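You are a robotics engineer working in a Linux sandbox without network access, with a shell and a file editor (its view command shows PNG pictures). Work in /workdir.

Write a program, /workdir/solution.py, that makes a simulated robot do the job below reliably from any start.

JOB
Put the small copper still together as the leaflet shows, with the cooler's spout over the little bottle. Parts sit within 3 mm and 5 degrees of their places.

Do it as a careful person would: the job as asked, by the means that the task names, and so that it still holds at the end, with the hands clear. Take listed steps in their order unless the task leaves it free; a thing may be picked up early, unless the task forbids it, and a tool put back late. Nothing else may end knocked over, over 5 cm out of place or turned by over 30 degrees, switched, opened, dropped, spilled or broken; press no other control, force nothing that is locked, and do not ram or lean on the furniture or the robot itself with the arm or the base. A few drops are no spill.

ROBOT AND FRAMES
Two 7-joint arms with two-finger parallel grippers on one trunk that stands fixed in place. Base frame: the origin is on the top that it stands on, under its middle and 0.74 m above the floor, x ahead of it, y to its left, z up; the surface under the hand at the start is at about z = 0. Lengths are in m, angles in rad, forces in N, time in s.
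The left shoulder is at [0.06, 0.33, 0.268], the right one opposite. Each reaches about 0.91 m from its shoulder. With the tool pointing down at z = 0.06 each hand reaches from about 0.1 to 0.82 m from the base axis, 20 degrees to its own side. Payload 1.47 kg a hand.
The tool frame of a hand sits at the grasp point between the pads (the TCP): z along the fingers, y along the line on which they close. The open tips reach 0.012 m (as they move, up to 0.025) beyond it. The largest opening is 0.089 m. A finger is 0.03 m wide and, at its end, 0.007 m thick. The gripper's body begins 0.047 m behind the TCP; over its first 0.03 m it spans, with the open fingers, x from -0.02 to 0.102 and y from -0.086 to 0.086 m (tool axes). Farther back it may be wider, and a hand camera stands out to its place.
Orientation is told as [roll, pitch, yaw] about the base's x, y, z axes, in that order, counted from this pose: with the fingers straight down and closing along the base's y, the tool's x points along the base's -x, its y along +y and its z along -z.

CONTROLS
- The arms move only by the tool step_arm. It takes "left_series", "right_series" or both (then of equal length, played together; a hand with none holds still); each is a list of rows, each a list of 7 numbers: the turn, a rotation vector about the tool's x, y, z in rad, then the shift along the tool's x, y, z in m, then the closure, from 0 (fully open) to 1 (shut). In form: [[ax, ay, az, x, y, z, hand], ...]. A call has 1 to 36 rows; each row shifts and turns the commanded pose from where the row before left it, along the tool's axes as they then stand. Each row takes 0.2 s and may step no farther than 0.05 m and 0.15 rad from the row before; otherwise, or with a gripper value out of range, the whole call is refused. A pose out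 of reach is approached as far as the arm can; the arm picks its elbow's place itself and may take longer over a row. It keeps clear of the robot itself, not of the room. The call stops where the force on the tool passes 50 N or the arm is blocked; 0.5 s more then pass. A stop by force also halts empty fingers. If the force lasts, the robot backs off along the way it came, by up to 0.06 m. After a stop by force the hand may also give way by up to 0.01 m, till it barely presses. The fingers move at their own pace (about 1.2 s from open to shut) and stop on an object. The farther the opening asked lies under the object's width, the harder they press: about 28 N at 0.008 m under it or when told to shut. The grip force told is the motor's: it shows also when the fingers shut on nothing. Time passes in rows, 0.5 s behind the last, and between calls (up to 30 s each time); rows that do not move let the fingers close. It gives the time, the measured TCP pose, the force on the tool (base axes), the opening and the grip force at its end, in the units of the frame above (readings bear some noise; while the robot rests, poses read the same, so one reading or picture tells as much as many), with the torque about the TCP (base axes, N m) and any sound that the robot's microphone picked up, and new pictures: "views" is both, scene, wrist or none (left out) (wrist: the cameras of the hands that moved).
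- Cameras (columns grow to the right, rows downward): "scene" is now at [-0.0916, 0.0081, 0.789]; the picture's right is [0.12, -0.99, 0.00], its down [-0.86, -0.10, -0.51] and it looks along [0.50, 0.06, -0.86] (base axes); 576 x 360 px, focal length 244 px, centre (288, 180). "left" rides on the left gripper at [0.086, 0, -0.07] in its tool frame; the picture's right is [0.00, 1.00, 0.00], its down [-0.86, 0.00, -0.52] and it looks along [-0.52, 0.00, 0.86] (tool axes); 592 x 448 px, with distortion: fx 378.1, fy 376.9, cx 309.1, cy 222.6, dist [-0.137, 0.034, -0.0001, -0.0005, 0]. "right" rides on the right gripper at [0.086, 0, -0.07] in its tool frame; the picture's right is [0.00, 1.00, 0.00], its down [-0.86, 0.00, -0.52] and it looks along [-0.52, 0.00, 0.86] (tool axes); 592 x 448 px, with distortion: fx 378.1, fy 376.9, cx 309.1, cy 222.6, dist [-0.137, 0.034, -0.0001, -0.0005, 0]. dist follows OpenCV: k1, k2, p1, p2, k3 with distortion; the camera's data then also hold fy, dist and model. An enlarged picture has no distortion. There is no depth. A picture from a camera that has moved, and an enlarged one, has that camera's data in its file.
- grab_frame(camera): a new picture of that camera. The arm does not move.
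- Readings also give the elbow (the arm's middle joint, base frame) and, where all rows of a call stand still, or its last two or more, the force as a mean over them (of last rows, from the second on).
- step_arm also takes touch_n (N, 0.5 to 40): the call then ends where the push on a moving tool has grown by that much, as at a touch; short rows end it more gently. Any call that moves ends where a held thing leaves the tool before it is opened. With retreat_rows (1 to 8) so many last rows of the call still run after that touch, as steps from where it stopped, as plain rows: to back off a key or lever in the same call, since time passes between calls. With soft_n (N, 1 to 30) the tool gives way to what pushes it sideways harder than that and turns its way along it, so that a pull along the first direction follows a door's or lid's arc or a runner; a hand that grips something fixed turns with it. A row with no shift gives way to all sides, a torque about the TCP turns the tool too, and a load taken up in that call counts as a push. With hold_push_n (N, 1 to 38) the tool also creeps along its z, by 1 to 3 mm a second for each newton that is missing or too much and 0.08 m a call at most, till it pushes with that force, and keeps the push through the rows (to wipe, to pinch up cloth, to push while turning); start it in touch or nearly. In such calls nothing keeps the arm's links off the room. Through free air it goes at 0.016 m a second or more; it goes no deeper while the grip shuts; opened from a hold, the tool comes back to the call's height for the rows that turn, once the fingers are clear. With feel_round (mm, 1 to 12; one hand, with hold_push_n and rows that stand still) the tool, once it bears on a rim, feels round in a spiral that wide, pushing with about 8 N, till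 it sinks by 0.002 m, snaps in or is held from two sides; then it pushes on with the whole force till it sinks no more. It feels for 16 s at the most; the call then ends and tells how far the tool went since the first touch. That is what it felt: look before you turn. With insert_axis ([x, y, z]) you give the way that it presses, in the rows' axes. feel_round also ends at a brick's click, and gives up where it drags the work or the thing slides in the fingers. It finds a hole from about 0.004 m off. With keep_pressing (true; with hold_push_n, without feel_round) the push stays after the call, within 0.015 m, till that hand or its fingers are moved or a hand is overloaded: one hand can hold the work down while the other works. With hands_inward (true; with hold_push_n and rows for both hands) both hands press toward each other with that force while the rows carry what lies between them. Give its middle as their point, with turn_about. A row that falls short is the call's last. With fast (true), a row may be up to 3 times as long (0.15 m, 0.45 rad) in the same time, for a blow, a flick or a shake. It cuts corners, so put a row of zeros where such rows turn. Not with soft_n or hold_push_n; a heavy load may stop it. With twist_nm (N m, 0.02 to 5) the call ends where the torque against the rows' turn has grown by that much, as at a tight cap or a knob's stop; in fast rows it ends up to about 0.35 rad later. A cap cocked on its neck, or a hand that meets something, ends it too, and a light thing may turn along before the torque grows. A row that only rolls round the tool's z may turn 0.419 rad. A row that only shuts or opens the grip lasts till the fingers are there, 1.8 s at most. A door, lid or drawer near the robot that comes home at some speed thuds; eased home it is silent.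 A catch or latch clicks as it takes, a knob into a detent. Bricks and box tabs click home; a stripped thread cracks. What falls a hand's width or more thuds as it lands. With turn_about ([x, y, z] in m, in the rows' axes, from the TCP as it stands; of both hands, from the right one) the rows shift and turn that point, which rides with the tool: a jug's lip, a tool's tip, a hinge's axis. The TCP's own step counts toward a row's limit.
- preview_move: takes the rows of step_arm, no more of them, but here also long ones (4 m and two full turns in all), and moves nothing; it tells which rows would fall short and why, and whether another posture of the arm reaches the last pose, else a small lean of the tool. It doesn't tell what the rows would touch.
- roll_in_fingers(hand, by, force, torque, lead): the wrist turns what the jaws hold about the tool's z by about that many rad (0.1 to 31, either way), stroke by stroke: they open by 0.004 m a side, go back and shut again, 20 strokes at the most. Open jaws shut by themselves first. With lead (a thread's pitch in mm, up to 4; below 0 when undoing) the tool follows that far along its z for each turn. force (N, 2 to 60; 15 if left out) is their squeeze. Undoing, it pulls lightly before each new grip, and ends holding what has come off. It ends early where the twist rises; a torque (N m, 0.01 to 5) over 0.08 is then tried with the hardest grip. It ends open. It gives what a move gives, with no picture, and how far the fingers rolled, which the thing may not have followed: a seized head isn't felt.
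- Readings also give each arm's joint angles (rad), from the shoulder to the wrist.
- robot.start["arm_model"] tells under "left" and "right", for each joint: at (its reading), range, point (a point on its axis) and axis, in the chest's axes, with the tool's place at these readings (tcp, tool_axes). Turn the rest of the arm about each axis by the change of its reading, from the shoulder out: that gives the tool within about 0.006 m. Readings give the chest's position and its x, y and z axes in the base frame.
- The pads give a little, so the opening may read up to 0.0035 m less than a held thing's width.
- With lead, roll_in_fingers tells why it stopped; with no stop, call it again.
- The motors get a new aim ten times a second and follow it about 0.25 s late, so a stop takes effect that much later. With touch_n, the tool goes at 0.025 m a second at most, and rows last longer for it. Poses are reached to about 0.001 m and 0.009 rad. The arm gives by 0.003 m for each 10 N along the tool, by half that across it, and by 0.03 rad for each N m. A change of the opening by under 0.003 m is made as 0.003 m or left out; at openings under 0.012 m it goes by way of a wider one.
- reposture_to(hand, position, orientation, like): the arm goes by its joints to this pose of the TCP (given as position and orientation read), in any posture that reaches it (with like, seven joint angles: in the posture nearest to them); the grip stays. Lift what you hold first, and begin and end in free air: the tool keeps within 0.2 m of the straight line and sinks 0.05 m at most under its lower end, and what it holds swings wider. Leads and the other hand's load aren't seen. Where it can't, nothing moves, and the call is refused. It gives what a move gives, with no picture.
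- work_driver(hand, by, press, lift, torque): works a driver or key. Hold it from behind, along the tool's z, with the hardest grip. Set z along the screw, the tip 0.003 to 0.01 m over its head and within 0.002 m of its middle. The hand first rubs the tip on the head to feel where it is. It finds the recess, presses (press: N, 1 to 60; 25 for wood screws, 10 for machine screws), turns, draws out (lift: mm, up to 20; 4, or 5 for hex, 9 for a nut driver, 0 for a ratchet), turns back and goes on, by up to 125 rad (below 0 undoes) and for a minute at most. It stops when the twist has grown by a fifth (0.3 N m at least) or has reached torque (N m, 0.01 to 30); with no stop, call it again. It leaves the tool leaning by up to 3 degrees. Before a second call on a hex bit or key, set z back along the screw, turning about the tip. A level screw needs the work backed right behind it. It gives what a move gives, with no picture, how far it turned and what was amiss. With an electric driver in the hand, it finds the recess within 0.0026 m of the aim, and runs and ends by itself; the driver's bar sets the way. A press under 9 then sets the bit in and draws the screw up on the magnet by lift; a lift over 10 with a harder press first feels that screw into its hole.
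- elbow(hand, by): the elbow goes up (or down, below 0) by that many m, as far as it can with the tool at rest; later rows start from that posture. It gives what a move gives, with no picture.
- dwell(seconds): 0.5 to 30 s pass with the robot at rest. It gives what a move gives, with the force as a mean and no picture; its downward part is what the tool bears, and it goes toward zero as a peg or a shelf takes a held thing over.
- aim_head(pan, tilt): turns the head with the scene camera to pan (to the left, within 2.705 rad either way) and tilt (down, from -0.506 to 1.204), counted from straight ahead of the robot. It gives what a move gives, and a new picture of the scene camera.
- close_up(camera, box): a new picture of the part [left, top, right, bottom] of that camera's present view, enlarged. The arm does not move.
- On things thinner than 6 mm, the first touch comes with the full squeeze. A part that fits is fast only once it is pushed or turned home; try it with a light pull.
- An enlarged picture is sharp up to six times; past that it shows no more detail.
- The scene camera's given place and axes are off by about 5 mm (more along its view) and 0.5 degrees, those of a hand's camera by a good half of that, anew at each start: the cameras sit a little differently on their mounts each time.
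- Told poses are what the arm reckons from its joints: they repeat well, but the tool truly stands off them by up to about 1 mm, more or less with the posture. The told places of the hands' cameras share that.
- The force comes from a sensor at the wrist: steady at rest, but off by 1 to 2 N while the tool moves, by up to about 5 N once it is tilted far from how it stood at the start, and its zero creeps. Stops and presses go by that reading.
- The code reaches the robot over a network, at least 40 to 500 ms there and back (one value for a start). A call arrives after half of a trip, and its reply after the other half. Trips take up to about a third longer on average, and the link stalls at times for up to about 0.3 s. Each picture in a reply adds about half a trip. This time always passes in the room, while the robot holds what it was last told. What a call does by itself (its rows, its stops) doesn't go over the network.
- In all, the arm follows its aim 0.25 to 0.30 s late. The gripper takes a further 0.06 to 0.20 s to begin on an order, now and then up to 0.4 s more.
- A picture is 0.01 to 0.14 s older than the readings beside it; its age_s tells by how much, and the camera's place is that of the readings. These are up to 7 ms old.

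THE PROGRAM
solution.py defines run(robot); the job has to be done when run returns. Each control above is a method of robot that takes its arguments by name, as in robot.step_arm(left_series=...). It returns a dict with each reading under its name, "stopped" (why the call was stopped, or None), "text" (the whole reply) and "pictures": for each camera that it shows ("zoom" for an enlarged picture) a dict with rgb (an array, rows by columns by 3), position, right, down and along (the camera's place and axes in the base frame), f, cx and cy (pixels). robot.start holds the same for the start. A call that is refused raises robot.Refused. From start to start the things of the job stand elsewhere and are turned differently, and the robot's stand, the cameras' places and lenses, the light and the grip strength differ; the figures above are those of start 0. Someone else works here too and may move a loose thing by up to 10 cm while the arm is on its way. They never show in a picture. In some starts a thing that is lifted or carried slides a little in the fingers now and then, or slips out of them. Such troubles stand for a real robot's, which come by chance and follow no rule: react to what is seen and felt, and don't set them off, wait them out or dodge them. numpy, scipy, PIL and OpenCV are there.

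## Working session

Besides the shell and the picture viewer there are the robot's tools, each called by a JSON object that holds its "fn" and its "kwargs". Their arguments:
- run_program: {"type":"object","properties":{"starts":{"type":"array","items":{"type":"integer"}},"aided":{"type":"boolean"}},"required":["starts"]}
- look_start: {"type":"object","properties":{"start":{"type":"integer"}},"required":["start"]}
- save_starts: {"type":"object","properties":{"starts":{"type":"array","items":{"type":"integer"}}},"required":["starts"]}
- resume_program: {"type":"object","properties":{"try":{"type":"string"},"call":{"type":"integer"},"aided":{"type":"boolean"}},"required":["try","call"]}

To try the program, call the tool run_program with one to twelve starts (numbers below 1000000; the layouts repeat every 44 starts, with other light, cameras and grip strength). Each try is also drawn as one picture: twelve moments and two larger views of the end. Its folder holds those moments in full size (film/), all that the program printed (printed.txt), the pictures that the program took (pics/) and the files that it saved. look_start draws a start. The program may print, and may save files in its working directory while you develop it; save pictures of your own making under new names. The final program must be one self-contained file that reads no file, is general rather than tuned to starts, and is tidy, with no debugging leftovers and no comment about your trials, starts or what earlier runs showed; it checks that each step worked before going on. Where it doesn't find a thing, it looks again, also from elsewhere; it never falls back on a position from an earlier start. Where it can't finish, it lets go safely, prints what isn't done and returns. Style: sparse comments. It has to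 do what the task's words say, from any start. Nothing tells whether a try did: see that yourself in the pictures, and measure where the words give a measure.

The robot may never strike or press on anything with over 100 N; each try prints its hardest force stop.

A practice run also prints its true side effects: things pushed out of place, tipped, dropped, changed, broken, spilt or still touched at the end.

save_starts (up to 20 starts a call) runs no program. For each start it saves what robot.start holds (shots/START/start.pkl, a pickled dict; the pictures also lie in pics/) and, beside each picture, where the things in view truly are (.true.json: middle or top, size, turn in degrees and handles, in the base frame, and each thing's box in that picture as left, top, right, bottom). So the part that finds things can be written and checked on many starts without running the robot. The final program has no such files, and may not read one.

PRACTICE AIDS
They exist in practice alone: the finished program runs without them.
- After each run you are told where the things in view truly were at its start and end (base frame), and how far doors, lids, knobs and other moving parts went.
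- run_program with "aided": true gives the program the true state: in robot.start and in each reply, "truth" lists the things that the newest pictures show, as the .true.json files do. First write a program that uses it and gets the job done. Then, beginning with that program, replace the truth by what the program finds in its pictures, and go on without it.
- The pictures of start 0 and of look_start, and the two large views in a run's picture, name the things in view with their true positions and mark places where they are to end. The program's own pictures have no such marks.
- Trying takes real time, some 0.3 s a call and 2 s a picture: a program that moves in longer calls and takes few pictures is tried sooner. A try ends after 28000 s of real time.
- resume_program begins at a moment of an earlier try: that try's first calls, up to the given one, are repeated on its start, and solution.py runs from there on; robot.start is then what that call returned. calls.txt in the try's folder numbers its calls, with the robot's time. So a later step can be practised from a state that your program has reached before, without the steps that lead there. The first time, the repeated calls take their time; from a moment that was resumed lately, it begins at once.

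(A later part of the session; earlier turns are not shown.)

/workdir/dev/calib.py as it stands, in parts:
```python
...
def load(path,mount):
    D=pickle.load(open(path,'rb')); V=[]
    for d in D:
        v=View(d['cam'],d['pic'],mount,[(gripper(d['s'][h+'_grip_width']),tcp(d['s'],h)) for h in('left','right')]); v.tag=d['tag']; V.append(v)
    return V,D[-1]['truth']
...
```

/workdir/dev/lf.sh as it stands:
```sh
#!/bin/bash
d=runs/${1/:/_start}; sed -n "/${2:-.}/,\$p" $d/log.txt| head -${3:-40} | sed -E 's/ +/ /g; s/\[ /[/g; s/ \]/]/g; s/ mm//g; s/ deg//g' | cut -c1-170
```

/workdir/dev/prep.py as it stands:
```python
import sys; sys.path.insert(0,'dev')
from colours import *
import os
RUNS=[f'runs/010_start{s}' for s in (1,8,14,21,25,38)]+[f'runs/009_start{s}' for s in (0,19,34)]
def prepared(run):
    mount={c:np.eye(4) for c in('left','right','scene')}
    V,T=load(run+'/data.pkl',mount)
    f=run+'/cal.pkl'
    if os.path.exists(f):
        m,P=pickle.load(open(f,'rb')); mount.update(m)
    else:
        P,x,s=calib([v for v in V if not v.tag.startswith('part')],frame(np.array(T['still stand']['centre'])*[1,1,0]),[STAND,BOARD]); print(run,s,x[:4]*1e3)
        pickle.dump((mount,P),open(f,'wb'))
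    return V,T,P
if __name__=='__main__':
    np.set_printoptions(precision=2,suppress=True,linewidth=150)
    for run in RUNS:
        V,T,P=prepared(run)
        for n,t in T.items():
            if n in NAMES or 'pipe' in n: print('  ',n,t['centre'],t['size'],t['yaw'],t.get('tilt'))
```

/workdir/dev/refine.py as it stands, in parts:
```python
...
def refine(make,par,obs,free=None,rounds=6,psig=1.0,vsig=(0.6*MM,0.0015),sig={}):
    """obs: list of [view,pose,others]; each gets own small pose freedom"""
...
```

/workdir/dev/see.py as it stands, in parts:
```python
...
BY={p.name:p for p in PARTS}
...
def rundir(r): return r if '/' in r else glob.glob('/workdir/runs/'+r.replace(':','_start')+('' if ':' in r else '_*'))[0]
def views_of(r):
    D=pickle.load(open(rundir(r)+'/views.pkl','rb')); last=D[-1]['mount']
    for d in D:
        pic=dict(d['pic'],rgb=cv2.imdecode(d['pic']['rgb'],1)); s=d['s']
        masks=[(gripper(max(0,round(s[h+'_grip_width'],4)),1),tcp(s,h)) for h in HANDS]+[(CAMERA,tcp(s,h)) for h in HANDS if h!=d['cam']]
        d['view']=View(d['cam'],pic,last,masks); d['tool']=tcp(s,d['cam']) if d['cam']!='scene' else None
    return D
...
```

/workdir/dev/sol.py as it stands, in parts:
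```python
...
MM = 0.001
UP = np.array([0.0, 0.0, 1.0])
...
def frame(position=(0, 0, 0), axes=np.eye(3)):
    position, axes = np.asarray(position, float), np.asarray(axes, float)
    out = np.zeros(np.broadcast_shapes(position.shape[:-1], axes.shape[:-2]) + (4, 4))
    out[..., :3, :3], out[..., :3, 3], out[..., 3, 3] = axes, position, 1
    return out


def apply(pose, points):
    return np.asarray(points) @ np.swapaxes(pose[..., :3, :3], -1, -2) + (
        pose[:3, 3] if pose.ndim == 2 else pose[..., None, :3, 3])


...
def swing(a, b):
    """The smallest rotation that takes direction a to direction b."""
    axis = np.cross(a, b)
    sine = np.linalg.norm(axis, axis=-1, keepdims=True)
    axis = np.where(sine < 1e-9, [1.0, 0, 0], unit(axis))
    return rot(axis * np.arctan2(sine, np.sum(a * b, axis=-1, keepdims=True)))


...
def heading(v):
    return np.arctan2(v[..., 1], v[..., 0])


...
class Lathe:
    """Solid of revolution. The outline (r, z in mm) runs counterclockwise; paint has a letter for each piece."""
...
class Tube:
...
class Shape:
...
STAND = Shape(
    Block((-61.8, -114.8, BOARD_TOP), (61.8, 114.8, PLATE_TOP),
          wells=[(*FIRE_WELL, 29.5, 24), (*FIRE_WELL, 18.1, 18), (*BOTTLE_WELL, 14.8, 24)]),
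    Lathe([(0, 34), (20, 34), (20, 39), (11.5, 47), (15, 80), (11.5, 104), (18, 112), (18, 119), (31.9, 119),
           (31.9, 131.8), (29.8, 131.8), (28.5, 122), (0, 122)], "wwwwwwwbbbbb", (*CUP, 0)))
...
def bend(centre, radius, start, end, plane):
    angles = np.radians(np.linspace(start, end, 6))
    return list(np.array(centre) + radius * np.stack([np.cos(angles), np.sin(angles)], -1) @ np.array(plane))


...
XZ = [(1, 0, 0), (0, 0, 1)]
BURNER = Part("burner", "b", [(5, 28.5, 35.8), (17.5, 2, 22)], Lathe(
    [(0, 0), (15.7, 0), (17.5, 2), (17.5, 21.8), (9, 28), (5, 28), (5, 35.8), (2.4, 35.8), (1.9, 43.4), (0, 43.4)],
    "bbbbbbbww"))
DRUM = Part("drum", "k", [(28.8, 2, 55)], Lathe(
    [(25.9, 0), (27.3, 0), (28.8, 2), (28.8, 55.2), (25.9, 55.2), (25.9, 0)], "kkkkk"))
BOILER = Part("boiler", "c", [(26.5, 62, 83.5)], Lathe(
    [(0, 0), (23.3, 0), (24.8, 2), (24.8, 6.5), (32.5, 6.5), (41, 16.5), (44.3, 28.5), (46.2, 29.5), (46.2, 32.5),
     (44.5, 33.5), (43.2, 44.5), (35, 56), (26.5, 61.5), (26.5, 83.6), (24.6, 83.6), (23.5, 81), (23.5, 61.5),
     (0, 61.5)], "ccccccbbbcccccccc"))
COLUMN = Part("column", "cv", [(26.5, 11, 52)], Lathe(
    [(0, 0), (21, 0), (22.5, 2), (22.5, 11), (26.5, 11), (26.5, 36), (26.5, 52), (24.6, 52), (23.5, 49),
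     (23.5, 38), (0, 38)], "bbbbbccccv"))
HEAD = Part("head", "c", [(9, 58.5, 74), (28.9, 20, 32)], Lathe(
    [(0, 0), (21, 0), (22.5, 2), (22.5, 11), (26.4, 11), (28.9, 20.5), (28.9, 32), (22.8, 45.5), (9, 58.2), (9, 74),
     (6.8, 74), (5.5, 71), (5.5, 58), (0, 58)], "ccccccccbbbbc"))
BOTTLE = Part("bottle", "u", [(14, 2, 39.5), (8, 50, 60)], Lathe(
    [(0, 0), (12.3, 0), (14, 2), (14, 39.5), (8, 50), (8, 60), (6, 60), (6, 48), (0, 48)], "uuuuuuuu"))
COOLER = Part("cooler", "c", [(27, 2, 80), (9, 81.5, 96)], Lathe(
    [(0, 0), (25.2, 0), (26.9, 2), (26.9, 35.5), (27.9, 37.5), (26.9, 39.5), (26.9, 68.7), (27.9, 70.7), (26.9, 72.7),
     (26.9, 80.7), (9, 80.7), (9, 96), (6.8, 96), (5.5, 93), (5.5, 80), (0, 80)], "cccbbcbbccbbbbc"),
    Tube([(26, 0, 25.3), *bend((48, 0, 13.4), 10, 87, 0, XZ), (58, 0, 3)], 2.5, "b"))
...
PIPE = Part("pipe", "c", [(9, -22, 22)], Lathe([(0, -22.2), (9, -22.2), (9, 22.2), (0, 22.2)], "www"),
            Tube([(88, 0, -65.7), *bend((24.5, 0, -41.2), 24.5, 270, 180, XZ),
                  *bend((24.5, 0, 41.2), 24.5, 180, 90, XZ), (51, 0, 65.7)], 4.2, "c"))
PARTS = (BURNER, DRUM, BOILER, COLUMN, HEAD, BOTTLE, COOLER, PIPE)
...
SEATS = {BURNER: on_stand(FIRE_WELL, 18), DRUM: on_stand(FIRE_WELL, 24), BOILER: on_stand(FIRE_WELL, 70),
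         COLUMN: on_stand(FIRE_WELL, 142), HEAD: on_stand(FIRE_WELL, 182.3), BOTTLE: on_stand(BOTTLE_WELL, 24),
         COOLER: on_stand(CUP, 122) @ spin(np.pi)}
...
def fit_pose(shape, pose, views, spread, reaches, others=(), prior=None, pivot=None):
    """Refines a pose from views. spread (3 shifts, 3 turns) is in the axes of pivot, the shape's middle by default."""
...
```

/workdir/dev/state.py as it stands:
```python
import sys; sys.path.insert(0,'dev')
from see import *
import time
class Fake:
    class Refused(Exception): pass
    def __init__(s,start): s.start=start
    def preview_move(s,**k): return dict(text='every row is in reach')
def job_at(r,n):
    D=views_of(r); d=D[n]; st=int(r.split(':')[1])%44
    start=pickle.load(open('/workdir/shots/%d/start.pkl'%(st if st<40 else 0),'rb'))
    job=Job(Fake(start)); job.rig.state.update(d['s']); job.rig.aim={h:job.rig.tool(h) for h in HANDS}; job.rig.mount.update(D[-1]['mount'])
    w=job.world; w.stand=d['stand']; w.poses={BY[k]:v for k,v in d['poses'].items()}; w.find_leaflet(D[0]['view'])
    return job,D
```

```bash
cd /workdir && cat runs/013_start14/printed.txt | head -30; ls runs/013_start14/pics | head; cat > /tmp/t.py <<'E'
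import sys; sys.path.insert(0,'dev')
from state import *
N={'spirit burner':BURNER,'fire drum':DRUM,'copper boiler':BOILER,'brass lavender column':COLUMN,'copper onion head':HEAD,'little bottle':BOTTLE,'copper cooler':COOLER,'swan neck pipe':PIPE}
for r in ('013:14','013:19','013:0','013:5','012:35','012:3','012:5','012:8','011:35'):
    D=pickle.load(open(rundir(r)+'/views.pkl','rb')); T=D[-1]['truth']
    S=frame(np.array(T['still stand']['centre'])*[1,1,0]); print(r,'stand err',(D[-1]['stand'][:3,3]-S[:3,3])*1e3,np.degrees(heading(D[-1]['stand'][:3,0])).round(2),*['%s %s'%(p.name[:4],((T[n]['centre']-apply(S@SEATS[p],p.shape.middle))*1e3).round(1)) for n,p in N.items() if np.linalg.norm(T[n]['centre']-apply(S@SEATS[p],p.shape.middle))<0.01])
print(T['copper cooler'],T['still stand'])
E
python3 /tmp/t.py | sed -E 's/ +/ /g; s/\[ /[/g; s/ \]/]/g'; grep -h calibrate runs/01[23]*/log.txt | sed -E 's/ +/ /g; s/\[ /[/g; s/ \]/]/g; s/ mm//g; s/ deg//g'
```

```text
The still is assembled.
000_left.json
000_left.png
000_right.json
000_right.png
000_scene.json
000_scene.png
001_scene.json
001_scene.png
007_zoom.json
007_zoom.png
013:14 stand err [-0.2 -0.3 -0.1] -0.03 burn [-0.6 0.1 0.3] drum [-0.6 -1.9 0.4] boil [-0.6 -1.9 0.2] colu [-1.6 -1.9 0.] head [-1.6 -1.9 -0.3] bott [-0.7 1.1 0.] cool [-0.6 -0.9 0.] pipe [-1.2 0.1 1.3]
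013:19 stand err [-0.1 -0.1 -0.1] -0.04 burn [-0.6 1.1 0.3] drum [0.4 0.1 0.4] boil [0.4 0.1 0.2] colu [-0.6 0.1 0.] head [-0.6 0.1 -0.3] bott [0.3 -0.9 0.] cool [-0.6 1.1 0.] pipe [0.8 1.1 1.3]
013:0 stand err [-0.3 -0.5 -0.] 0.03 burn [0.4 0.1 0.3] drum [0.4 0.1 0.4] boil [-0.6 -0.9 0.2] colu [-0.6 -1.9 0.] head [-0.6 -1.9 -0.3] bott [0.3 -0.9 0.] cool [-0.6 0.1 0.]
013:5 stand err [-1.2 0.2 0.1] -0.02 burn [0.4 1.1 0.3] drum [0.4 -0.9 0.4] boil [-0.6 -1.9 0.2] colu [-0.6 -0.9 0.] head [0.4 0.1 -0.3]
012:35 stand err [0.2 0. 0.] -0.11 burn [-0.6 -0.9 0.3] drum [1.4 0.1 0.4] boil [1.4 1.1 0.2] colu [1.4 1.1 0.] head [1.4 1.1 -0.3] bott [-0.7 -0.9 0.] cool [0.4 1.1 0.] pipe [0.8 2.1 1.3]
012:3 stand err [0.4 -0.2 0.] -0.09 burn [-0.6 0.1 0.3] drum [-0.6 0.1 0.4] boil [-0.6 0.1 0.2] colu [-1.6 1.1 0.] head [-1.6 2.1 -0.3] bott [1.3 -0.9 0.]
012:5 stand err [-1.2 0.2 0.1] 0.02 burn [0.4 0.1 0.3] drum [-0.6 0.1 0.4] boil [-1.6 0.1 0.2]
012:8 stand err [-0.6 -0.2 -0.1] -0.0 burn [-0.6 0.1 0.3] drum [-0.6 0.1 0.4]
011:35 stand err [0.3 0. 0.] -0.1 burn [-0.6 1.1 0.3] drum [0.4 0.1 0.4] boil [-0.6 0.1 0.2] colu [-0.6 0.1 0.]
{'name': 'copper cooler', 'centre': [0.313, -0.25, 0.06], 'size': [0.055, 0.09, 0.096], 'yaw': -90.0, 'tilt': 0, 'foot_top_z': [0.012, 0.108]} {'name': 'still stand', 'centre': [0.355, 0.065, 0.072], 'size': [0.23, 0.124, 0.12], 'yaw': -90.0, 'tilt': 0, 'foot_top_z': [0.012, 0.132]}
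 95 22 calibrate True 9 (355.4 64.8 0.0) tilt 0.0 to 0 left [-0.3 0.1 2.4] [-0. -0.3 0.3] right [-0.4 -1.9 1.1] [-0.2 0.1 -0.1] scene [-1.8 -0.7 -11.5] [0.6 -0.1 0.2]
 93 22 calibrate True 9 (355.2 65.0 0.0) tilt 0.0 to 0 left [-1.7 0.4 1.5] [-0.2 0.2 0.2] right [2.2 1.4 2.] [0.1 0. 0.1] scene [0.2 4. -3.1] [0.3 -0.1 0.]
 102 22 calibrate True 9 (303.8 65.2 0.1) tilt 0.0 to 0 left [4.1 -0.4 3.9] [-0.1 0.1 0.] right [-2.6 0.9 3.9] [-0.1 0.3 -0.1] scene [-1.1 4.3 1.] [0.1 0.1 -0.1]
 102 22 calibrate True 9 (304.4 64.8 -0.1) tilt 0.0 to 0 left [-0.2 0.7 -4.7] [-0.3 -0. -0.1] right [0. -0.8 -4.] [0.1 0.1 -0.] scene [-0.8 4.4 -5.5] [0.4 0.3 0.3]
 114 22 calibrate True 9 (354.7 14.5 -0.0) tilt 0.0 to 0 left [-2.4 0.9 -5.1] [-0.1 -0. 0.2] right [-2.9 -0.2 3.5] [-0.1 0.1 -0.] scene [-0.3 7.3 -6.3] [0.3 -0. -0.2]
 185 22 calibrate True 9 (354.8 -35.1 -0.0) tilt 0.0 to 0 left [-0.8 -0.9 1.7] [-0.1 -0.2 0.3] right [-0.8 1.4 -1.7] [-0.1 -0.1 0.1] scene [-0.6 1.9 -2.7] [0.5 0.1 -0.3]
 187 22 calibrate True 9 (304.8 64.7 -0.1) tilt 0.0 to 0 left [0.5 -0. 3.4] [-0. -0.1 -0.1] right [-3. 0.6 -5.2] [0.2 0.3 -0.1] scene [0.7 2. -19.7] [0.3 0.2 0.]
 121 22 calibrate True 9 (304.9 64.9 -0.1) tilt 0.0 to 0 left [-1.6 -1.3 -6.1] [0.1 0.1 -0.3] right [1.8 1. -1.1] [-0.1 0.2 -0.] scene [0.3 -0.2 -5.1] [0.1 -0.3 -0.1]
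 189 22 calibrate True 9 (305.1 14.7 -0.0) tilt 0.0 to 0 left [-2.4 2.4 1.4] [-0.2 -0.1 0.] right [1.2 -0.4 -0.9] [-0.1 -0.2 -0.3] scene [-2.8 3.3 -6.] [-0.1 0. -0.2]
 182 22 calibrate True 9 (355.2 63.6 -0.0) tilt 0.0 to 0 left [-1.5 2.5 7.] [-0.2 -0.1 0.1] right [-2.3 1.2 -6.2] [0. 0.2 0.1] scene [0.1 4.2 -11.] [0. 0. 0.4]
 135 22 calibrate True 9 (304.5 15.0 0.0) tilt 0.0 to 0 left [-0.2 -1.6 -2.1] [-0. 0. 0.2] right [-2.4 -1.1 3.5] [0. -0.1 0.2] scene [-1.3 5.2 3.7] [0.1 -0.2 -0.]
 127 22 calibrate True 9 (303.8 65.2 0.1) tilt 0.0 to 0 left [4.2 -0.7 3.9] [-0.1 0.1 0.1] right [-3. 0.7 3.9] [-0.2 0.4 -0.1] scene [-1.3 4.1 0.8] [0.1 0.1 -0.]
 182 22 calibrate True 9 (304.5 64.9 -0.1) tilt 0.0 to 0 left [-0.2 0.7 -4.7] [-0.3 0. -0.1] right [0.4 -0.6 -3.9] [0.1 0.1 -0.1] scene [0.5 4.7 -5.2] [0.4 0.2 0.2]
```

```bash
cd /workdir && bash dev/lf.sh 013:14 "PLAN drum" 75 | grep -vE "grip|stock" | cut -d' ' -f3- | sed -E 's/tilt [0-9.]+ to -?[0-9]+//; s/lean [0-9]+ to -?[0-9]+//'
```

```text
70 PLAN drum 10s l w58 c3.1 pick (178 425 53)  cam 34 place (312 128 71) lean 30 to 60 cam 60
72 go l 25 (190 459 119)  cam 34 off [-2.1 0.7 0.9] [-0.2 0.2 -0.4] F [0.3 0.2 0.3] w77.9 
73 refine #26 drum sup 0.74 0.00 (186.1 416.3 7.6)  moved [0.5 0.3 0.6] [-0.2 0. -0.1] |err [0.7 1. 0.2] tilt 16 yaw -20.0
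74 go l 1 (189 455 110)  cam 34 off [-2.7 0.2 0.8] [0.1 0.2 -0.4] F [0.3 0.6 0.7] w77.9 
75 go l 2 {'touch_n': 5} (178 425 53)  cam 34 off [-3. 0.6 0.7] [0. 0.2 -0.4] F [0.3 0.3 0.3] w77.9 
77 go l 1 (178 425 83)  cam 34 off [-2.8 0.7 0.8] [0.2 0.1 -0.4] F [0.2 0.6 -0.6] w58.0 
78 go l 16 (312 128 106)  cam 60 off [-4.6 0. 0.9] [-0.2 0. -0.3] F [0.2 0.4 -0.5] w57.6 
79 gauge #27 drum sup 0.73 in tool [2.2 -0.6 0.2] [0.3 0.2 -0.2] |err [0.4 1.2 0.1] tilt 0 yaw 0.0
79 seat [0.5 1.3 0.] [0. 0. 0.]
80 go l 1 (311 128 107)  cam 60 off [-4.6 0.4 0.4] [0.1 0.2 -0.3] F [0.2 0.3 -0.5] w57.6 
81 go l 1 {'touch_n': 5} (311 128 91)  cam 60 off [-4.2 0.2 0.5] [0.1 0.2 -0.3] F [0.2 0.3 -0.6] w57.6 
82 STOP step_arm stopped in row 9 (left hand): TOUCH
82 go l 17 {'touch_n': 4} (311 128 66)  cam 60 off [-4.3 0.3 15.8] [0.1 0.2 -0.3] F [0.2 0.6 0.9] w57.6 SHORT
82 lower False [-4.3 0.3 9.8] [0.1 0.2 -0.3] F [0.2 0.6 0.9]
83 go l 1 (311 128 107)  cam 60 off [-0.8 -0.8 0.4] [0.2 -0.2 -0.3] F [0.5 0.2 -0.6] w57.6 
84 gauge #28 drum sup 0.73 in tool [0.4 -0. 0.3] [0.2 -0.1 -0.1] |err [0.4 1.2 -0.6] tilt 0 yaw 0.0
84 seat [0.4 1.4 0.] [0. 0. 0.]
85 go l 1 (311 128 108)  cam 60 off [-0.4 -0.7 0.4] [0.2 -0.1 -0.2] F [0.6 0.4 -0.7] w57.6 
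86 go l 1 {'touch_n': 5} (311 128 92)  cam 60 off [-0.5 -0.9 0.] [0.1 0. -0.2] F [0.6 0.4 -1.1] w57.6 
87 STOP step_arm stopped in row 15 (left hand): TOUCH
87 go l 17 {'touch_n': 4} (311 128 67)  cam 60 off [-0. -0.8 5.4] [0.1 0. -0.2] F [0.6 0.2 0.9] w57.6 SHORT
87 lower True [-0. -0.8 -0.6] [0.1 0. -0.2] F [0.6 0.2 0.9]
89 go l 2 {'touch_n': 12} (330 160 137)  cam 60 off [0. -0.1 0.5] [0.1 -0.1 0.] F [0.2 0.5 0.2] w77.2 
91 go l 27 (280 550 400)  cam -94 off [-2.2 0.5 -1.4] [-0.2 0. 0.1] F [0.1 0.3 0.4] w77.2 
92 refine #29 drum sup 0.69 0.51 (309.0 123.8 23.4)  moved [-0.8 -1.4 0.1] [-0.2 0.3 0.] |err [-0.8 -0.1 -1.] tilt 0 yaw 0.0
92 PUT drum seated [-0.5 -0.8 -0.5] [0.4 0.3 149.8]
93 PLAN boiler 3s l w53 c1.7 pick (476 203 89)  cam -153 place (308 119 153) lean 15 to -105 cam -105
95 go l 17 (490 194 162)  cam -153 off [0.1 0.2 0.8] [-0.1 -0.3 0.1] F [-0.1 0.1 0.2] w73.3 
96 refine #32 boiler sup 0.57 0.51 (445.1 206.8 10.7)  moved [-0.5 0.5 -0.7] [0.1 -0.1 -0.] |err [-0.5 0.6 0.7] tilt 25 yaw -10.0
97 go l 1 (488 196 152)  cam -153 off [-0.5 0.2 0.6] [-0.2 -0.1 0.1] F [0.1 0.1 0.5] w73.3 
98 go l 2 {'touch_n': 5} (475 204 89)  cam -153 off [-0.2 -0.4 0.6] [-0.2 -0.1 0.2] F [0.1 0. 0.4] w73.3 
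100 go l 1 (475 204 119)  cam -153 off [-0.5 0.2 0.7] [-0.2 -0.3 0.1] F [0.1 0.2 -1.8] w52.4 
101 go l 13 (308 119 183)  cam -105 off [-0.2 0.5 -0.] [-0.2 -0.1 -0.] F [0.2 -0.1 -1.6] w52.4 
102 gauge #33 boiler sup 0.59 in tool [-1.8 0.5 1.4] [0.1 -1.1 -0.] |err [-0.8 0.3 0.8] tilt 1 yaw 38.0
102 seat [0. -0.9 0.] [0. 0. 0.]
103 go l 1 (308 117 184)  cam -105 off [-0.7 -0.2 0.4] [-0.3 -0. 0.] F [0.2 0.1 -1.6] w52.4 
104 go l 1 {'touch_n': 5} (308 117 173)  cam -105 off [-0.4 0.1 0.] [-0.3 -0. -0.1] F [0.1 0.3 -1.7] w52.4 
105 STOP step_arm stopped in row 16 (left hand): TOUCH
105 go l 17 {'touch_n': 4} (308 117 148)  cam -105 off [-0.6 -1. 6.6] [-0.3 -0. -0.1] F [0.1 0. -1.7] w52.4 SHORT
105 lower True [-0.6 -1. 0.6] [-0.3 -0. -0.1] F [0.1 0. -1.7]
107 go l 2 {'touch_n': 12} (303 99 228)  cam -105 off [0.1 0.2 -0.4] [0. 0. 0.] F [0.1 0.1 0.2] w73.3 
109 go l 18 (280 550 400)  cam -94 off [-2.5 0. 0.6] [0.1 -0. 0.3] F [0.2 0.1 0.4] w73.3 
110 refine #34 boiler sup 0.55 0.57 (309.9 122.7 69.9)  moved [1. 0.4 -0.6] [0.3 -0.4 0.] |err [-0.3 0.6 -0.3] tilt 0 yaw 38.0
110 PUT boiler seated [0.4 -1.9 -0.] [-0.1 -0.4 44.9]
111 PLAN column 4s l w53 c1.2 pick (348 379 60)  cam 10 place (309 125 190) lean 0 to -180 cam 15
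113 go l 20 (349 381 135)  cam 10 off [-1.1 0.6 0.6] [0.2 -0.3 0.3] F [0.3 0.2 0.6] w73.3 
114 refine #37 column sup 0.42 0.58 (347.8 377.3 11.6)  moved [-0.3 -0.2 -0.] [1. 0.2 -0.] |err [-0. -0.4 -0.4] tilt 0 yaw -23.0
115 go l 1 (349 378 125)  cam 10 off [-0.4 -0.1 0.3] [-0. -0.1 0.3] F [0.2 0. 0.2] w73.3 
116 go l 2 {'touch_n': 5} (348 378 60)  cam 10 off [-1.1 0.4 0.6] [-0. -0.1 0.3] F [0.2 0.1 0.5] w73.3 
118 go l 1 (348 378 90)  cam 10 off [-0.9 -0.1 -0.1] [-0. -0.1 0.2] F [0.2 -0.1 -0.7] w52.7 
119 go l 15 (309 125 220)  cam 15 off [-1. -0.2 0.4] [0. 0. 0.2] F [0.3 0.3 -0.5] w52.7 
120 gauge #38 column sup 0.61 in tool [1.9 -0.5 -0.2] [0.5 0.4 -0.] |err [0.1 0.1 0.6] tilt 1 yaw -19.0
120 seat [-0. -2.2 0.] [0. 0. 0.]
121 go l 1 (308 122 220)  cam 15 off [-0.2 0.2 0.1] [0. -0.1 0.3] F [0.3 0.2 -0.5] w52.7 
122 go l 1 {'touch_n': 5} (308 122 209)  cam 15 off [-0. 0.1 -0.2] [0. -0.1 0.1] F [0.2 0.2 -0.4] w52.7 
123 STOP step_arm stopped in row 15 (left hand): TOUCH
123 go l 17 {'touch_n': 4} (308 122 184)  cam 15 off [0.1 -0.4 6.6] [0. -0.1 0.3] F [0.3 0.5 0.5] w52.7 SHORT
123 lower True [0.1 -0.4 0.6] [0. -0.1 0.3] F [0.3 0.5 0.5]
125 go l 2 {'touch_n': 12} (308 122 265)  cam 15 off [-0.2 0.4 0.6] [0. 0. 0.] F [0.2 0.1 0.2] w72.7 
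127 go l 20 (280 550 400)  cam -94 off [-0.2 0.4 -0.4] [0.1 -0.2 -0.1] F [0.2 0.2 0.2] w72.7 
128 refine #39 column sup 0.49 0.44 (309.1 121.5 141.1)  moved [-0.6 -0.5 -1.5] [-0.4 -0.3 -0.] |err [-0.1 -0.3 -0.9] tilt 0 yaw -19.0
128 PUT column NOT SEATED [-0.4 -3.1 -0.9] [-0.3 -0.4 0.3]
129 PLAN column 3s l w53 c0.8 pick (309 122 189)  cam 15 place (309 125 190) lean 0 to -180 cam 15
```

```bash
cd /workdir && python3 dev/see.py 013:0 67 68 69 72 73 79 && cp /tmp/a.png /tmp/b.png && python3 dev/see.py 013:0 67 68 69 72 73 79 -r
```

```text
(no output)
```

View /tmp/b.png

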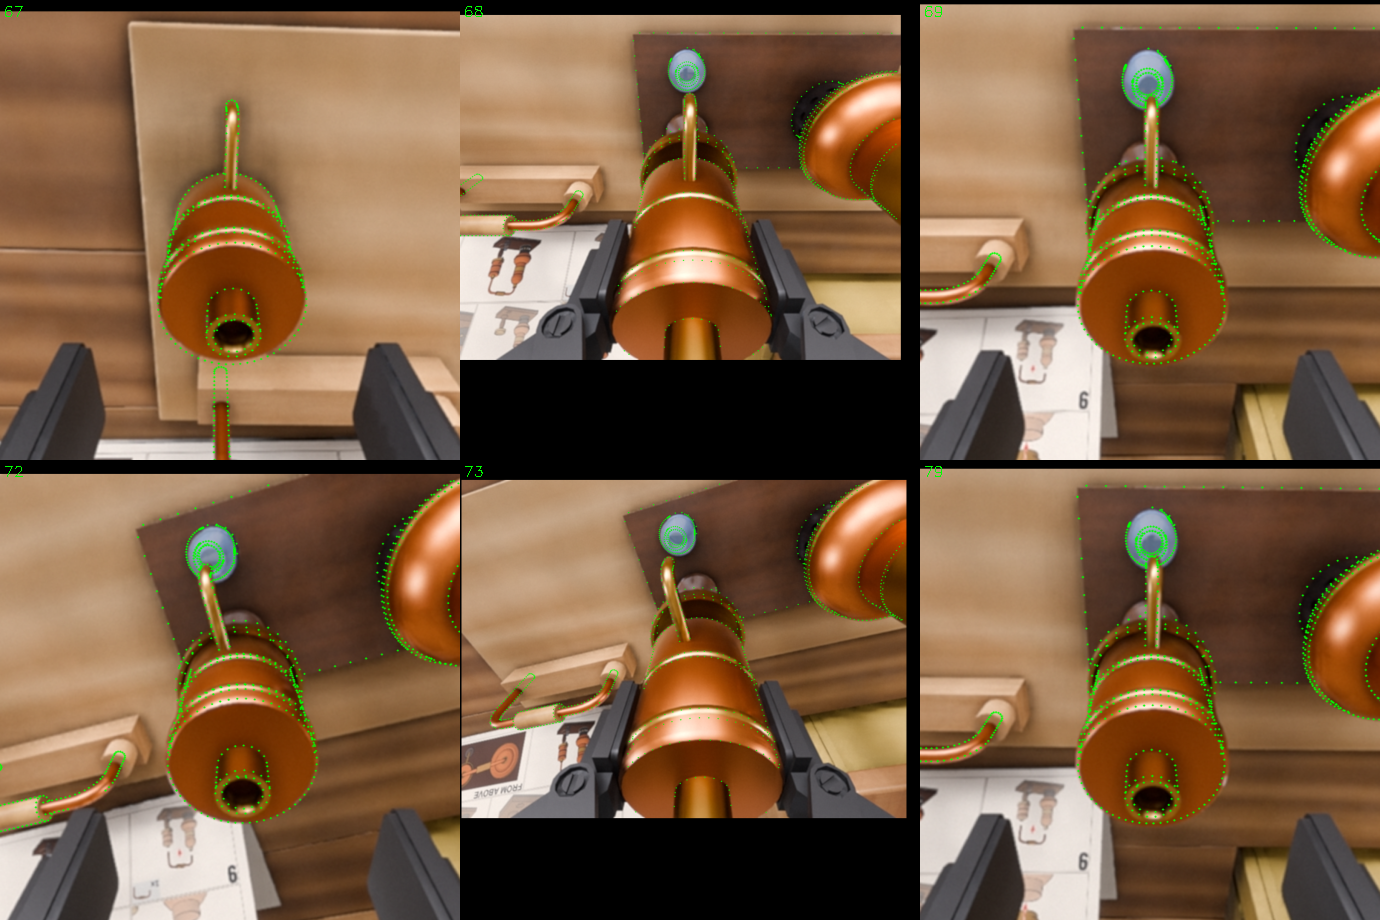

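```bash
cd /workdir && cat dev/refparts.py; cat dev/chk.py | head -40
```

```text
import sys; sys.path.insert(0,'dev')
from prep import *
from refine import refine
np.set_printoptions(precision=2,suppress=True,linewidth=150)
M={}
M['spirit burner']=(lambda p:Shape(Lathe([(0,0),(p['r']-1.8,0),(p['r'],2),(p['r'],p['h1']),(p['r2'],p['h2']),(p['r3'],p['h2']),(p['r3'],p['h3']),(2.1,p['h3']),(1.6,p['h4']),(0,p['h4'])],"bbbbbbbww")),dict(r=17.3,h1=22,r2=9,h2=28.3,r3=4.8,h3=36.3,h4=43.3))
M['fire drum']=(lambda p:Shape(Lathe([(p['ri'],0),(p['r']-1.5,0),(p['r'],2),(p['r'],p['h']),(p['rt'],p['h']),(p['ri'],53),(p['ri'],0)],"kkkkkk")),dict(r=28.7,h=55.3,rt=26.5,ri=25.7))
M['copper boiler']=(lambda p:Shape(Lathe([(0,0),(23.3,0),(24.8,2),(24.8,6.5),(32.5,6.5),(41,16.5),(44.3,p['b0']),(p['rb'],p['b0']),(p['rb'],p['b1']),(44.5,p['b1']),(p['r1'],44.5),(p['r2'],56),(p['rn'],p['hn']),(p['rn'],p['h']),(p['ri'],p['h']),(23.5,81),(23.5,p['fl']),(0,p['fl'])],"ccccccbbbcccccccc")),dict(b0=28.5,b1=33,rb=46.2,r1=43.5,r2=35,rn=26.4,hn=62,h=84,ri=24.5,fl=62))
M['brass lavender column']=(lambda p:Shape(Lathe([(0,0),(21,0),(22.5,2),(22.5,p['h0']),(p['r'],p['h0']),(p['r'],p['h1']),(p['r'],p['h']),(p['ri'],p['h']),(23.5,49),(23.5,38),(20,38),(0,38)],"bbbbbcccccv")),dict(h0=11,r=26.4,h1=36,h=52,ri=24.5))
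M['copper onion head']=(lambda p:Shape(Lathe([(0,0),(21,0),(22.5,2),(22.5,11),(26.4,11),(p['r1'],20.5),(p['r2'],32),(p['r3'],45.5),(p['rn'],p['hn']),(p['rn'],p['h']),(p['ri'],p['h']),(p['rj'],71),(p['rj'],60),(0,60)],"ccccccccbbbbc")),dict(r1=28.9,r2=28.9,r3=23,rn=9,hn=58,h=74,ri=7,rj=5.7))
M['little bottle']=(lambda p:Shape(Lathe([(0,0),(12,0),(p['r'],2),(p['r'],p['h1']),(p['rn'],p['h2']),(p['rn'],p['h']),(p['ri'],p['h']),(p['ri'],48),(0,48)],"uuuuuuuu")),dict(r=13.7,h1=40,rn=8,h2=50,h=60,ri=6))
M['copper cooler']=(lambda p:Shape(Lathe([(0,0),(25.3,0),(p['r'],2),(p['r'],p['h1']),(p['rn'],p['h1']),(p['rn'],p['h']),(p['ri'],p['h']),(p['rj'],93),(p['rj'],82),(0,82)],"ccccbbbbc"),
    Tube([(26,0,p['z0']),*bend((p['sx']-10,0,p['z1']),10,87,0,XZ),(p['sx'],0,p['z2'])],p['sr'],"b")),dict(r=27,h1=81,rn=9,h=96,ri=7,rj=5.7,z0=25,sx=58.3,z1=13.5,z2=2,sr=2.7))
M['swan neck pipe']=(lambda p:Shape(Lathe([(0,-p['hl']),(p['hr'],-p['hl']),(p['hr'],p['hl']),(0,p['hl'])],"www"),Tube([(89,0,-p['s']),*bend((p['b'],0,p['b']-p['s']),p['b'],270,180,XZ),*bend((p['b'],0,p['s']-p['b']),p['b'],180,90,XZ),(50,0,p['s'])],p['r'],"c")),dict(hl=23,hr=9,s=66,b=22,r=4.5))
data=[prepared(r) for r in RUNS[:6]]
ims=[]
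for n in sys.argv[1:] or M:
    make,par=M[n]
    for it in range(2):
        sh=make(par); obs=[]; 
        for V,T,P in data:
            t=T[n]
            vs=[v for v in V if v.tag.startswith('part:'+n)]
            if not vs or t.get('tilt',0): continue
            R=rot(UP*np.radians(t['yaw']-90)) if 'cooler' in n else np.eye(3)
            oth=[]
            if 'pipe' in n: R=np.array([[0,0,-1],[1,0,0],[0,1,0.]]).T; R[:,1]=np.cross(R[:,2],R[:,0]); oth=[(HOLDER,P)]
            pose=frame(np.array(t['centre'])-R@sh.middle,R)
            if 'pipe' not in n: pose[2,3]=0.012 if pose[2,3]>.006 else 0
            pose2,s=fit_pose(sh,pose,vs,[2*MM,2*MM,2*MM if 'pipe' in n else 0,.02*('pipe' in n),.02*('pipe' in n),.05*(len(sh.solids)>1)],[.004,.002,.001],oth)
            if it: print(n,round(s,2),(pose2[:3,3]-pose[:3,3])*1e3,rotvec(pose2[:3,:3]@pose[:3,:3].T), pose2[:3,3] if 'pipe' in n else '')
            obs+=[[v,pose2,oth] for v in vs]
        if obs: par,dx=refine(make,par,obs,vsig=(.5*MM,.001),sig=dict(h=.3))
    sh=make(par)
    for (v,pose,oth),d in list(zip(obs,dx))[:4]: ims.append(draw(v,[(sh,pose@frame(sh.middle)@nudge(d)@frame(-sh.middle))],oth))
mont(ims,4,"/tmp/a.png",400)
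from see import *
D=views_of('012:5'); V=[d['view'] for d in D[:9]]; w=World(); m={c:np.eye(4) for c in V[0].mount}
V=[v.remounted(m) for v in V]
print(w.find_stand(V[0]),w.find_leaflet(V[0]),w.calibrate(V,m)); w.poses[PIPE]=w.stand@PIPE_IN_HOLDER; w.search(SEARCH_ORDER[:-1],V); print([p.name for p in w.poses])
```

```bash
cd /workdir && cat dev/refine.py; cat > dev/obs.py <<'E'
import sys; sys.path.insert(0,'dev')
from state import *
N={'spirit burner':BURNER,'fire drum':DRUM,'copper boiler':BOILER,'brass lavender column':COLUMN,'copper onion head':HEAD,'little bottle':BOTTLE,'copper cooler':COOLER,'swan neck pipe':PIPE}
NN={v.name:k for k,v in N.items()}
def gather(runs):
    out=[]
    for r in runs:
        D=views_of(r)
        for i,d in enumerate(D):
            for kind,name,a,b,sup in d['fits']:
                t=d['truth'].get(NN[name]); p=BY[name]
                if t is None or t['tilt']>1 or kind!='refine' or d['cam']=='scene': continue
                if p is PIPE: continue
                R=swing(b[:3,2],UP)@b[:3,:3]; pose=frame(np.array(t['centre'])-R@p.shape.middle,R)
                lv=np.array([0,.012,SEATS[p][2,3]]); k=np.argmin(abs(lv-pose[2,3]))
                if abs(lv[k]-pose[2,3])>.001: continue
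                pose[2,3]=lv[k]
                oth=[(STAND,d['stand'])]+[(BY[n].shape,x) for n,x in d['poses'].items() if n!=name]
                out.append((r,i,p,d['view'],pose,oth))
    return out
RUNS=('013:14','013:19','013:0','013:5','012:35','012:3','012:5','012:8','013:38','013:8')
if __name__=='__main__':
    O=gather(RUNS)
    for p in PARTS[:-1]:
        E=[];E2=[]
        for r,i,q,v,pose,oth in O:
            if q is not p: continue
            sp=np.array([2*MM]*3+[.03,.03,0 if p.round else .03]); piv=pose@frame(p.body.middle)
            f,s=fit_pose(p.shape,pose,[v],sp,[6*MM,3*MM,2*MM,MM],oth,3*sp,piv); e=(apply(f,p.body.middle)-piv[:3,3])@v.pose[:3,:3]*1e3; E.append([*e,s[0]*10])
            sp[2:5]=0; f,s=fit_pose(p.shape,pose,[v],sp,[6*MM,3*MM,2*MM,MM],oth,3*sp,piv); e=(apply(f,p.body.middle)-piv[:3,3])@v.pose[:3,:3]*1e3; E2.append([*e,s[0]*10])
        print(p.name,len(E),'free',np.mean(E,0),np.std(E,0),'level',np.mean(E2,0),np.std(E2,0))
E
python3 dev/obs.py
```

```text
import sys; sys.path.insert(0,'dev')
from calib import *
def refine(make,par,obs,free=None,rounds=6,psig=1.0,vsig=(0.6*MM,0.0015),sig={}):
    """obs: list of [view,pose,others]; each gets own small pose freedom"""
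    names=[k for k in par if free is None or k in free]; par=dict(par); p0=dict(par)
    dx=[np.zeros(6) for _ in obs]
    for rd in range(rounds):
        sh=make(par); pert=[make({**par,k:par[k]+1e-3}) for k in names]
        H=np.diag([1/sig.get(k,psig)**2 for k in names]); g=-H@np.array([par[k]-p0[k] for k in names]); back=[]; sup=[]
        for i,(v,pose0,others) in enumerate(obs):
            C=pose0@frame(sh.middle); Ci=frame(-sh.middle)
            pose=C@nudge(dx[i])@Ci
            eye=apply(inverse(pose),v.eye); pitch=min(sh.radius,.15)*12/400
            P,Tn,O=sh.edges(eye,pitch); Q=[s.edges(eye,pitch)[0] for s in pert]
            if any(len(q)!=len(P) for q in Q): back.append(None); continue
            keep=v.contains(v.project(apply(pose,P)),4)&~sh.blocks(P+.7*MM*O,eye)&~v.hidden(apply(pose,P+.7*MM*O),others)
            if keep.sum()<20: back.append(None); continue
            P,Tn=P[keep],Tn[keep]; W=apply(pose,P); px=v.project(W)
            n=unit(v.project(apply(pose,P+1e-4*Tn))-px)[:,::-1]*[1,-1]
            mmpx=v.f/np.linalg.norm(W-v.eye,axis=-1).mean()*MM
            step=max(.5,mmpx*(1.5 if rd<rounds//2 else .8)/6); half=8
            pr=edge_profiles(v,px,n,step,half); pad=np.pad(pr,((0,0),(1,1)),constant_values=np.inf); b,a=pad[:,:-2],pad[:,2:]
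            pk=(pr>b)&(pr>=a); st=np.where(pk,pr**2/(pr**2+1),0)
            with np.errstate(all='ignore'): pl=np.arange(-half,half+1)+np.where(pk,(a-b)/(4*pr-2*b-2*a),0)
            w=st*np.exp(-.5*(pl/(3 if rd<rounds-2 else 2))**2); w/=w.sum(1,keepdims=True)+.15
            tr=w.sum(1); e=(w*pl).sum(1)*step; sup.append(np.mean(np.max(st*np.exp(-.5*(pl*step/1.2)**2),1)))
            A=np.array([((v.project(apply(pose,q[keep]))-px)*n).sum(1)/1e-3 for q in Q]).T
            B=np.array([((v.project(apply(C@nudge(dx[i]+d)@Ci,P))-px)*n).sum(1)/1e-5 for d in np.eye(6)*1e-5]).T
            k=0.1/step**2/4; pv=1/np.array([vsig[0]]*3+[vsig[1]]*3)**2
            Hbb=k*B.T@(tr[:,None]*B)+np.diag(pv); Hab=k*A.T@(tr[:,None]*B); gb=k*B.T@e-pv*dx[i]
            K=np.linalg.inv(Hbb)
            H+=k*A.T@(tr[:,None]*A)-Hab@K@Hab.T; g+=k*A.T@e-Hab@K@gb; back.append((K,Hab,gb))
        d=np.linalg.solve(H,g)
        for k,x in zip(names,d): par[k]+=x
        for i,b in enumerate(back):
            if b: dx[i]=dx[i]+b[0]@(b[2]-b[1].T@d)
    sd=np.sqrt(np.diag(np.linalg.inv(H)))
    print('support %.3f'%np.mean(sup),' '.join('%s=%.2f(%.2f)'%(k,par[k],s) for k,s in zip(names,sd)))
    return par,dx
if __name__=='__main__':
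    np.set_printoptions(precision=2,suppress=True,linewidth=150)
    def stand(p):
        return Shape(Block((-p['hx'],-p['hy'],12),(p['hx'],p['hy'],p['top']),wells=[(p['fx'],p['fy'],p['fr'],p['f1']),(p['fx'],p['fy'],p['fr2'],p['f1']-6),(p['bx'],p['by'],p['br'],20)]),
          Lathe([(0,32),(20,32),(20,39),(11.5,47),(15,80),(11.5,104),(18,112),(18,p['cb']),(p['co'],p['cb']),(p['co'],p['ct']),(p['ci'],p['ct']),(p['cj'],p['cf']),(0,p['cf'])],"wwwwwwwbbbbb",(p['cx'],p['cy'],0)))
    def board(p): return Shape(Block((p['x0'],p['y0'],0),(p['x1'],p['y1'],p['z'])))
    ps=dict(hx=62,hy=115,top=32,fx=5,fy=62.5,fr=30,f1=22,fr2=18.5,bx=-36,by=-70,br=15,cb=119,co=32.2,ct=132,ci=30,cj=28.2,cf=122,cx=22,cy=-71)
    pb=dict(x0=-115,x1=135,y0=-360,y1=360,z=12); ph=dict(x0=70,x1=100,y0=-330,y1=-170,z=44)
    for it in range(4):
        obs=[]; sol.STAND=stand(ps)
        for st in (0,19,34):
            mount={c:np.eye(4) for c in('left','right','scene')}
            V,T=load(f'runs/009_start{st}/data.pkl',mount)
            P,x,s=calib(V,frame(np.array(T['still stand']['centre'])*[1,1,0]),[sol.STAND,board(pb)]); print(st,round(s,3),x[:4]*1e3)
            obs+=[[v,P,[]] for v in V]
        ps,dx=refine(stand,ps,obs,sig=dict(ct=.1,hx=.1,hy=.1))
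        pb,_=refine(board,pb,obs,sig=dict(z=.1)); ph,_=refine(board,ph,obs)
    print(np.array(dx)[:17,:3].T*1e3)
burner 28 free [ 0.3  0.5 -1.2  5.5] [0.5 0.5 0.5 1.3] level [0.3 0.3 0.2 5.4] [0.5 0.5 0.3 1.3]
drum 13 free [-0.4 -0.  -0.4  6.6] [0.9 0.3 0.9 1.2] level [-0.4 -0.1 -0.   6.6] [0.9 0.3 0.4 1. ]
boiler 20 free [ 0.2  0.7 -0.3  5.3] [0.5 0.5 0.3 0.4] level [0.2 0.5 0.3 5.3] [0.5 0.5 0.3 0.4]
column 12 free [ 0.2 -0.1 -0.5  5.2] [0.3 0.4 0.6 0.5] level [ 0.2 -0.  -0.   5.2] [0.3 0.4 0.4 0.5]
head 13 free [ 0.4 -0.3 -0.3  5.6] [0.5 0.6 1.1 0.5] level [ 0.4 -0.2 -0.1  5.5] [0.5 0.5 0.3 0.5]
bottle 25 free [-0.1  0.2 -1.4  5.5] [0.5 0.5 0.9 0.6] level [-0.1  0.1  0.1  5.4] [0.4 0.5 0.3 0.6]
cooler 14 free [-0.3  0.4 -0.1  4.8] [0.4 1.1 2.  0.5] level [-0.3  0.4  0.2  4.6] [0.3 0.9 0.5 0.6]
```

```bash
cd /workdir && cat > dev/ref2.py <<'E'
from obs import *
from refine import refine
O=gather(RUNS)
M={}
M[COOLER]=(lambda p:Shape(Lathe([(0,0),(25.2,0),(p['r'],2),(p['r'],p['a']-p['w']),(p['rr'],p['a']),(p['r'],p['a']+p['w']),(p['r'],p['b']-p['w']),(p['rr'],p['b']),(p['r'],p['b']+p['w']),(p['r'],p['h1']),(p['rn'],p['h1']),(p['rn'],p['h']),(p['ri'],p['h']),(p['rj'],93),(p['rj'],80),(0,80)],"cccbbcbbccbbbbc"),
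    Tube([(26,0,p['z0']),*bend((p['sx']-10,0,p['z1']),10,87,0,XZ),(p['sx'],0,p['z2'])],p['sr'],"b")),dict(r=26.9,rr=27.9,a=37.5,b=70.7,w=2,h1=80.7,rn=9,h=96,ri=6.8,rj=5.5,z0=25.3,sx=58,z1=13.4,z2=3,sr=2.5))
M[BOTTLE]=(lambda p:Shape(Lathe([(0,0),(12.3,0),(p['r'],2),(p['r'],p['h1']),(p['rn'],p['h2']),(p['rn'],p['h']),(p['ri'],p['h']),(p['ri'],48),(0,48)],"uuuuuuuu")),dict(r=14,h1=39.5,rn=8,h2=50,h=60,ri=6))
M[BURNER]=(lambda p:Shape(Lathe([(0,0),(p['r']-1.8,0),(p['r'],2),(p['r'],p['h1']),(p['r2'],p['h2']),(p['r3'],p['h2']),(p['r3'],p['h3']),(2.4,p['h3']),(1.9,p['h4']),(0,p['h4'])],"bbbbbbbww")),dict(r=17.5,h1=21.8,r2=9,h2=28,r3=5,h3=35.8,h4=43.4))
for part,(make,par) in M.items():
    for it in range(2):
        sh=make(par); obs=[]
        for r,i,q,v,pose,oth in O:
            if q is not part: continue
            sp=np.array([2*MM,2*MM,0,0,0,0 if q.round else .03])
            f,s=fit_pose(sh,pose,[v],sp,[6*MM,3*MM,2*MM,MM],oth,3*sp,pose); obs.append([v,f,oth])
        par,dx=refine(make,par,obs,vsig=(.4*MM,.001),sig=dict(h=.3,h4=.3))
E
cd dev && cd .. && python3 dev/ref2.py
```

```text
support 0.449 r=27.17(0.07) rr=28.04(0.10) a=37.90(0.48) b=70.88(0.37) w=1.63(0.29) h1=79.30(0.30) rn=8.81(0.09) h=96.35(0.23) ri=6.78(0.13) rj=5.86(0.22) z0=25.36(0.96) sx=57.93(0.40) z1=13.55(0.80) z2=2.80(0.93) sr=2.48(0.14)
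support 0.477 r=27.31(0.05) rr=28.01(0.08) a=38.01(0.33) b=71.02(0.26) w=1.73(0.17) h1=79.11(0.22) rn=8.75(0.07) h=96.52(0.19) ri=6.79(0.11) rj=5.86(0.23) z0=25.38(0.97) sx=57.99(0.33) z1=13.44(0.82) z2=2.68(0.94) sr=2.48(0.10)
support 0.565 r=14.14(0.05) h1=39.51(0.32) rn=8.03(0.05) h2=50.83(0.52) h=60.03(0.15) ri=6.07(0.07)
support 0.571 r=14.15(0.05) h1=39.48(0.33) rn=8.02(0.05) h2=51.20(0.50) h=60.07(0.15) ri=6.09(0.07)
support 0.567 r=17.61(0.04) h1=21.92(0.18) r2=9.03(0.85) h2=28.02(0.33) r3=4.99(0.07) h3=35.98(0.23) h4=43.18(0.23)
support 0.565 r=17.62(0.04) h1=21.92(0.18) r2=9.03(0.85) h2=28.05(0.33) r3=4.99(0.06) h3=35.96(0.23) h4=43.06(0.23)
```

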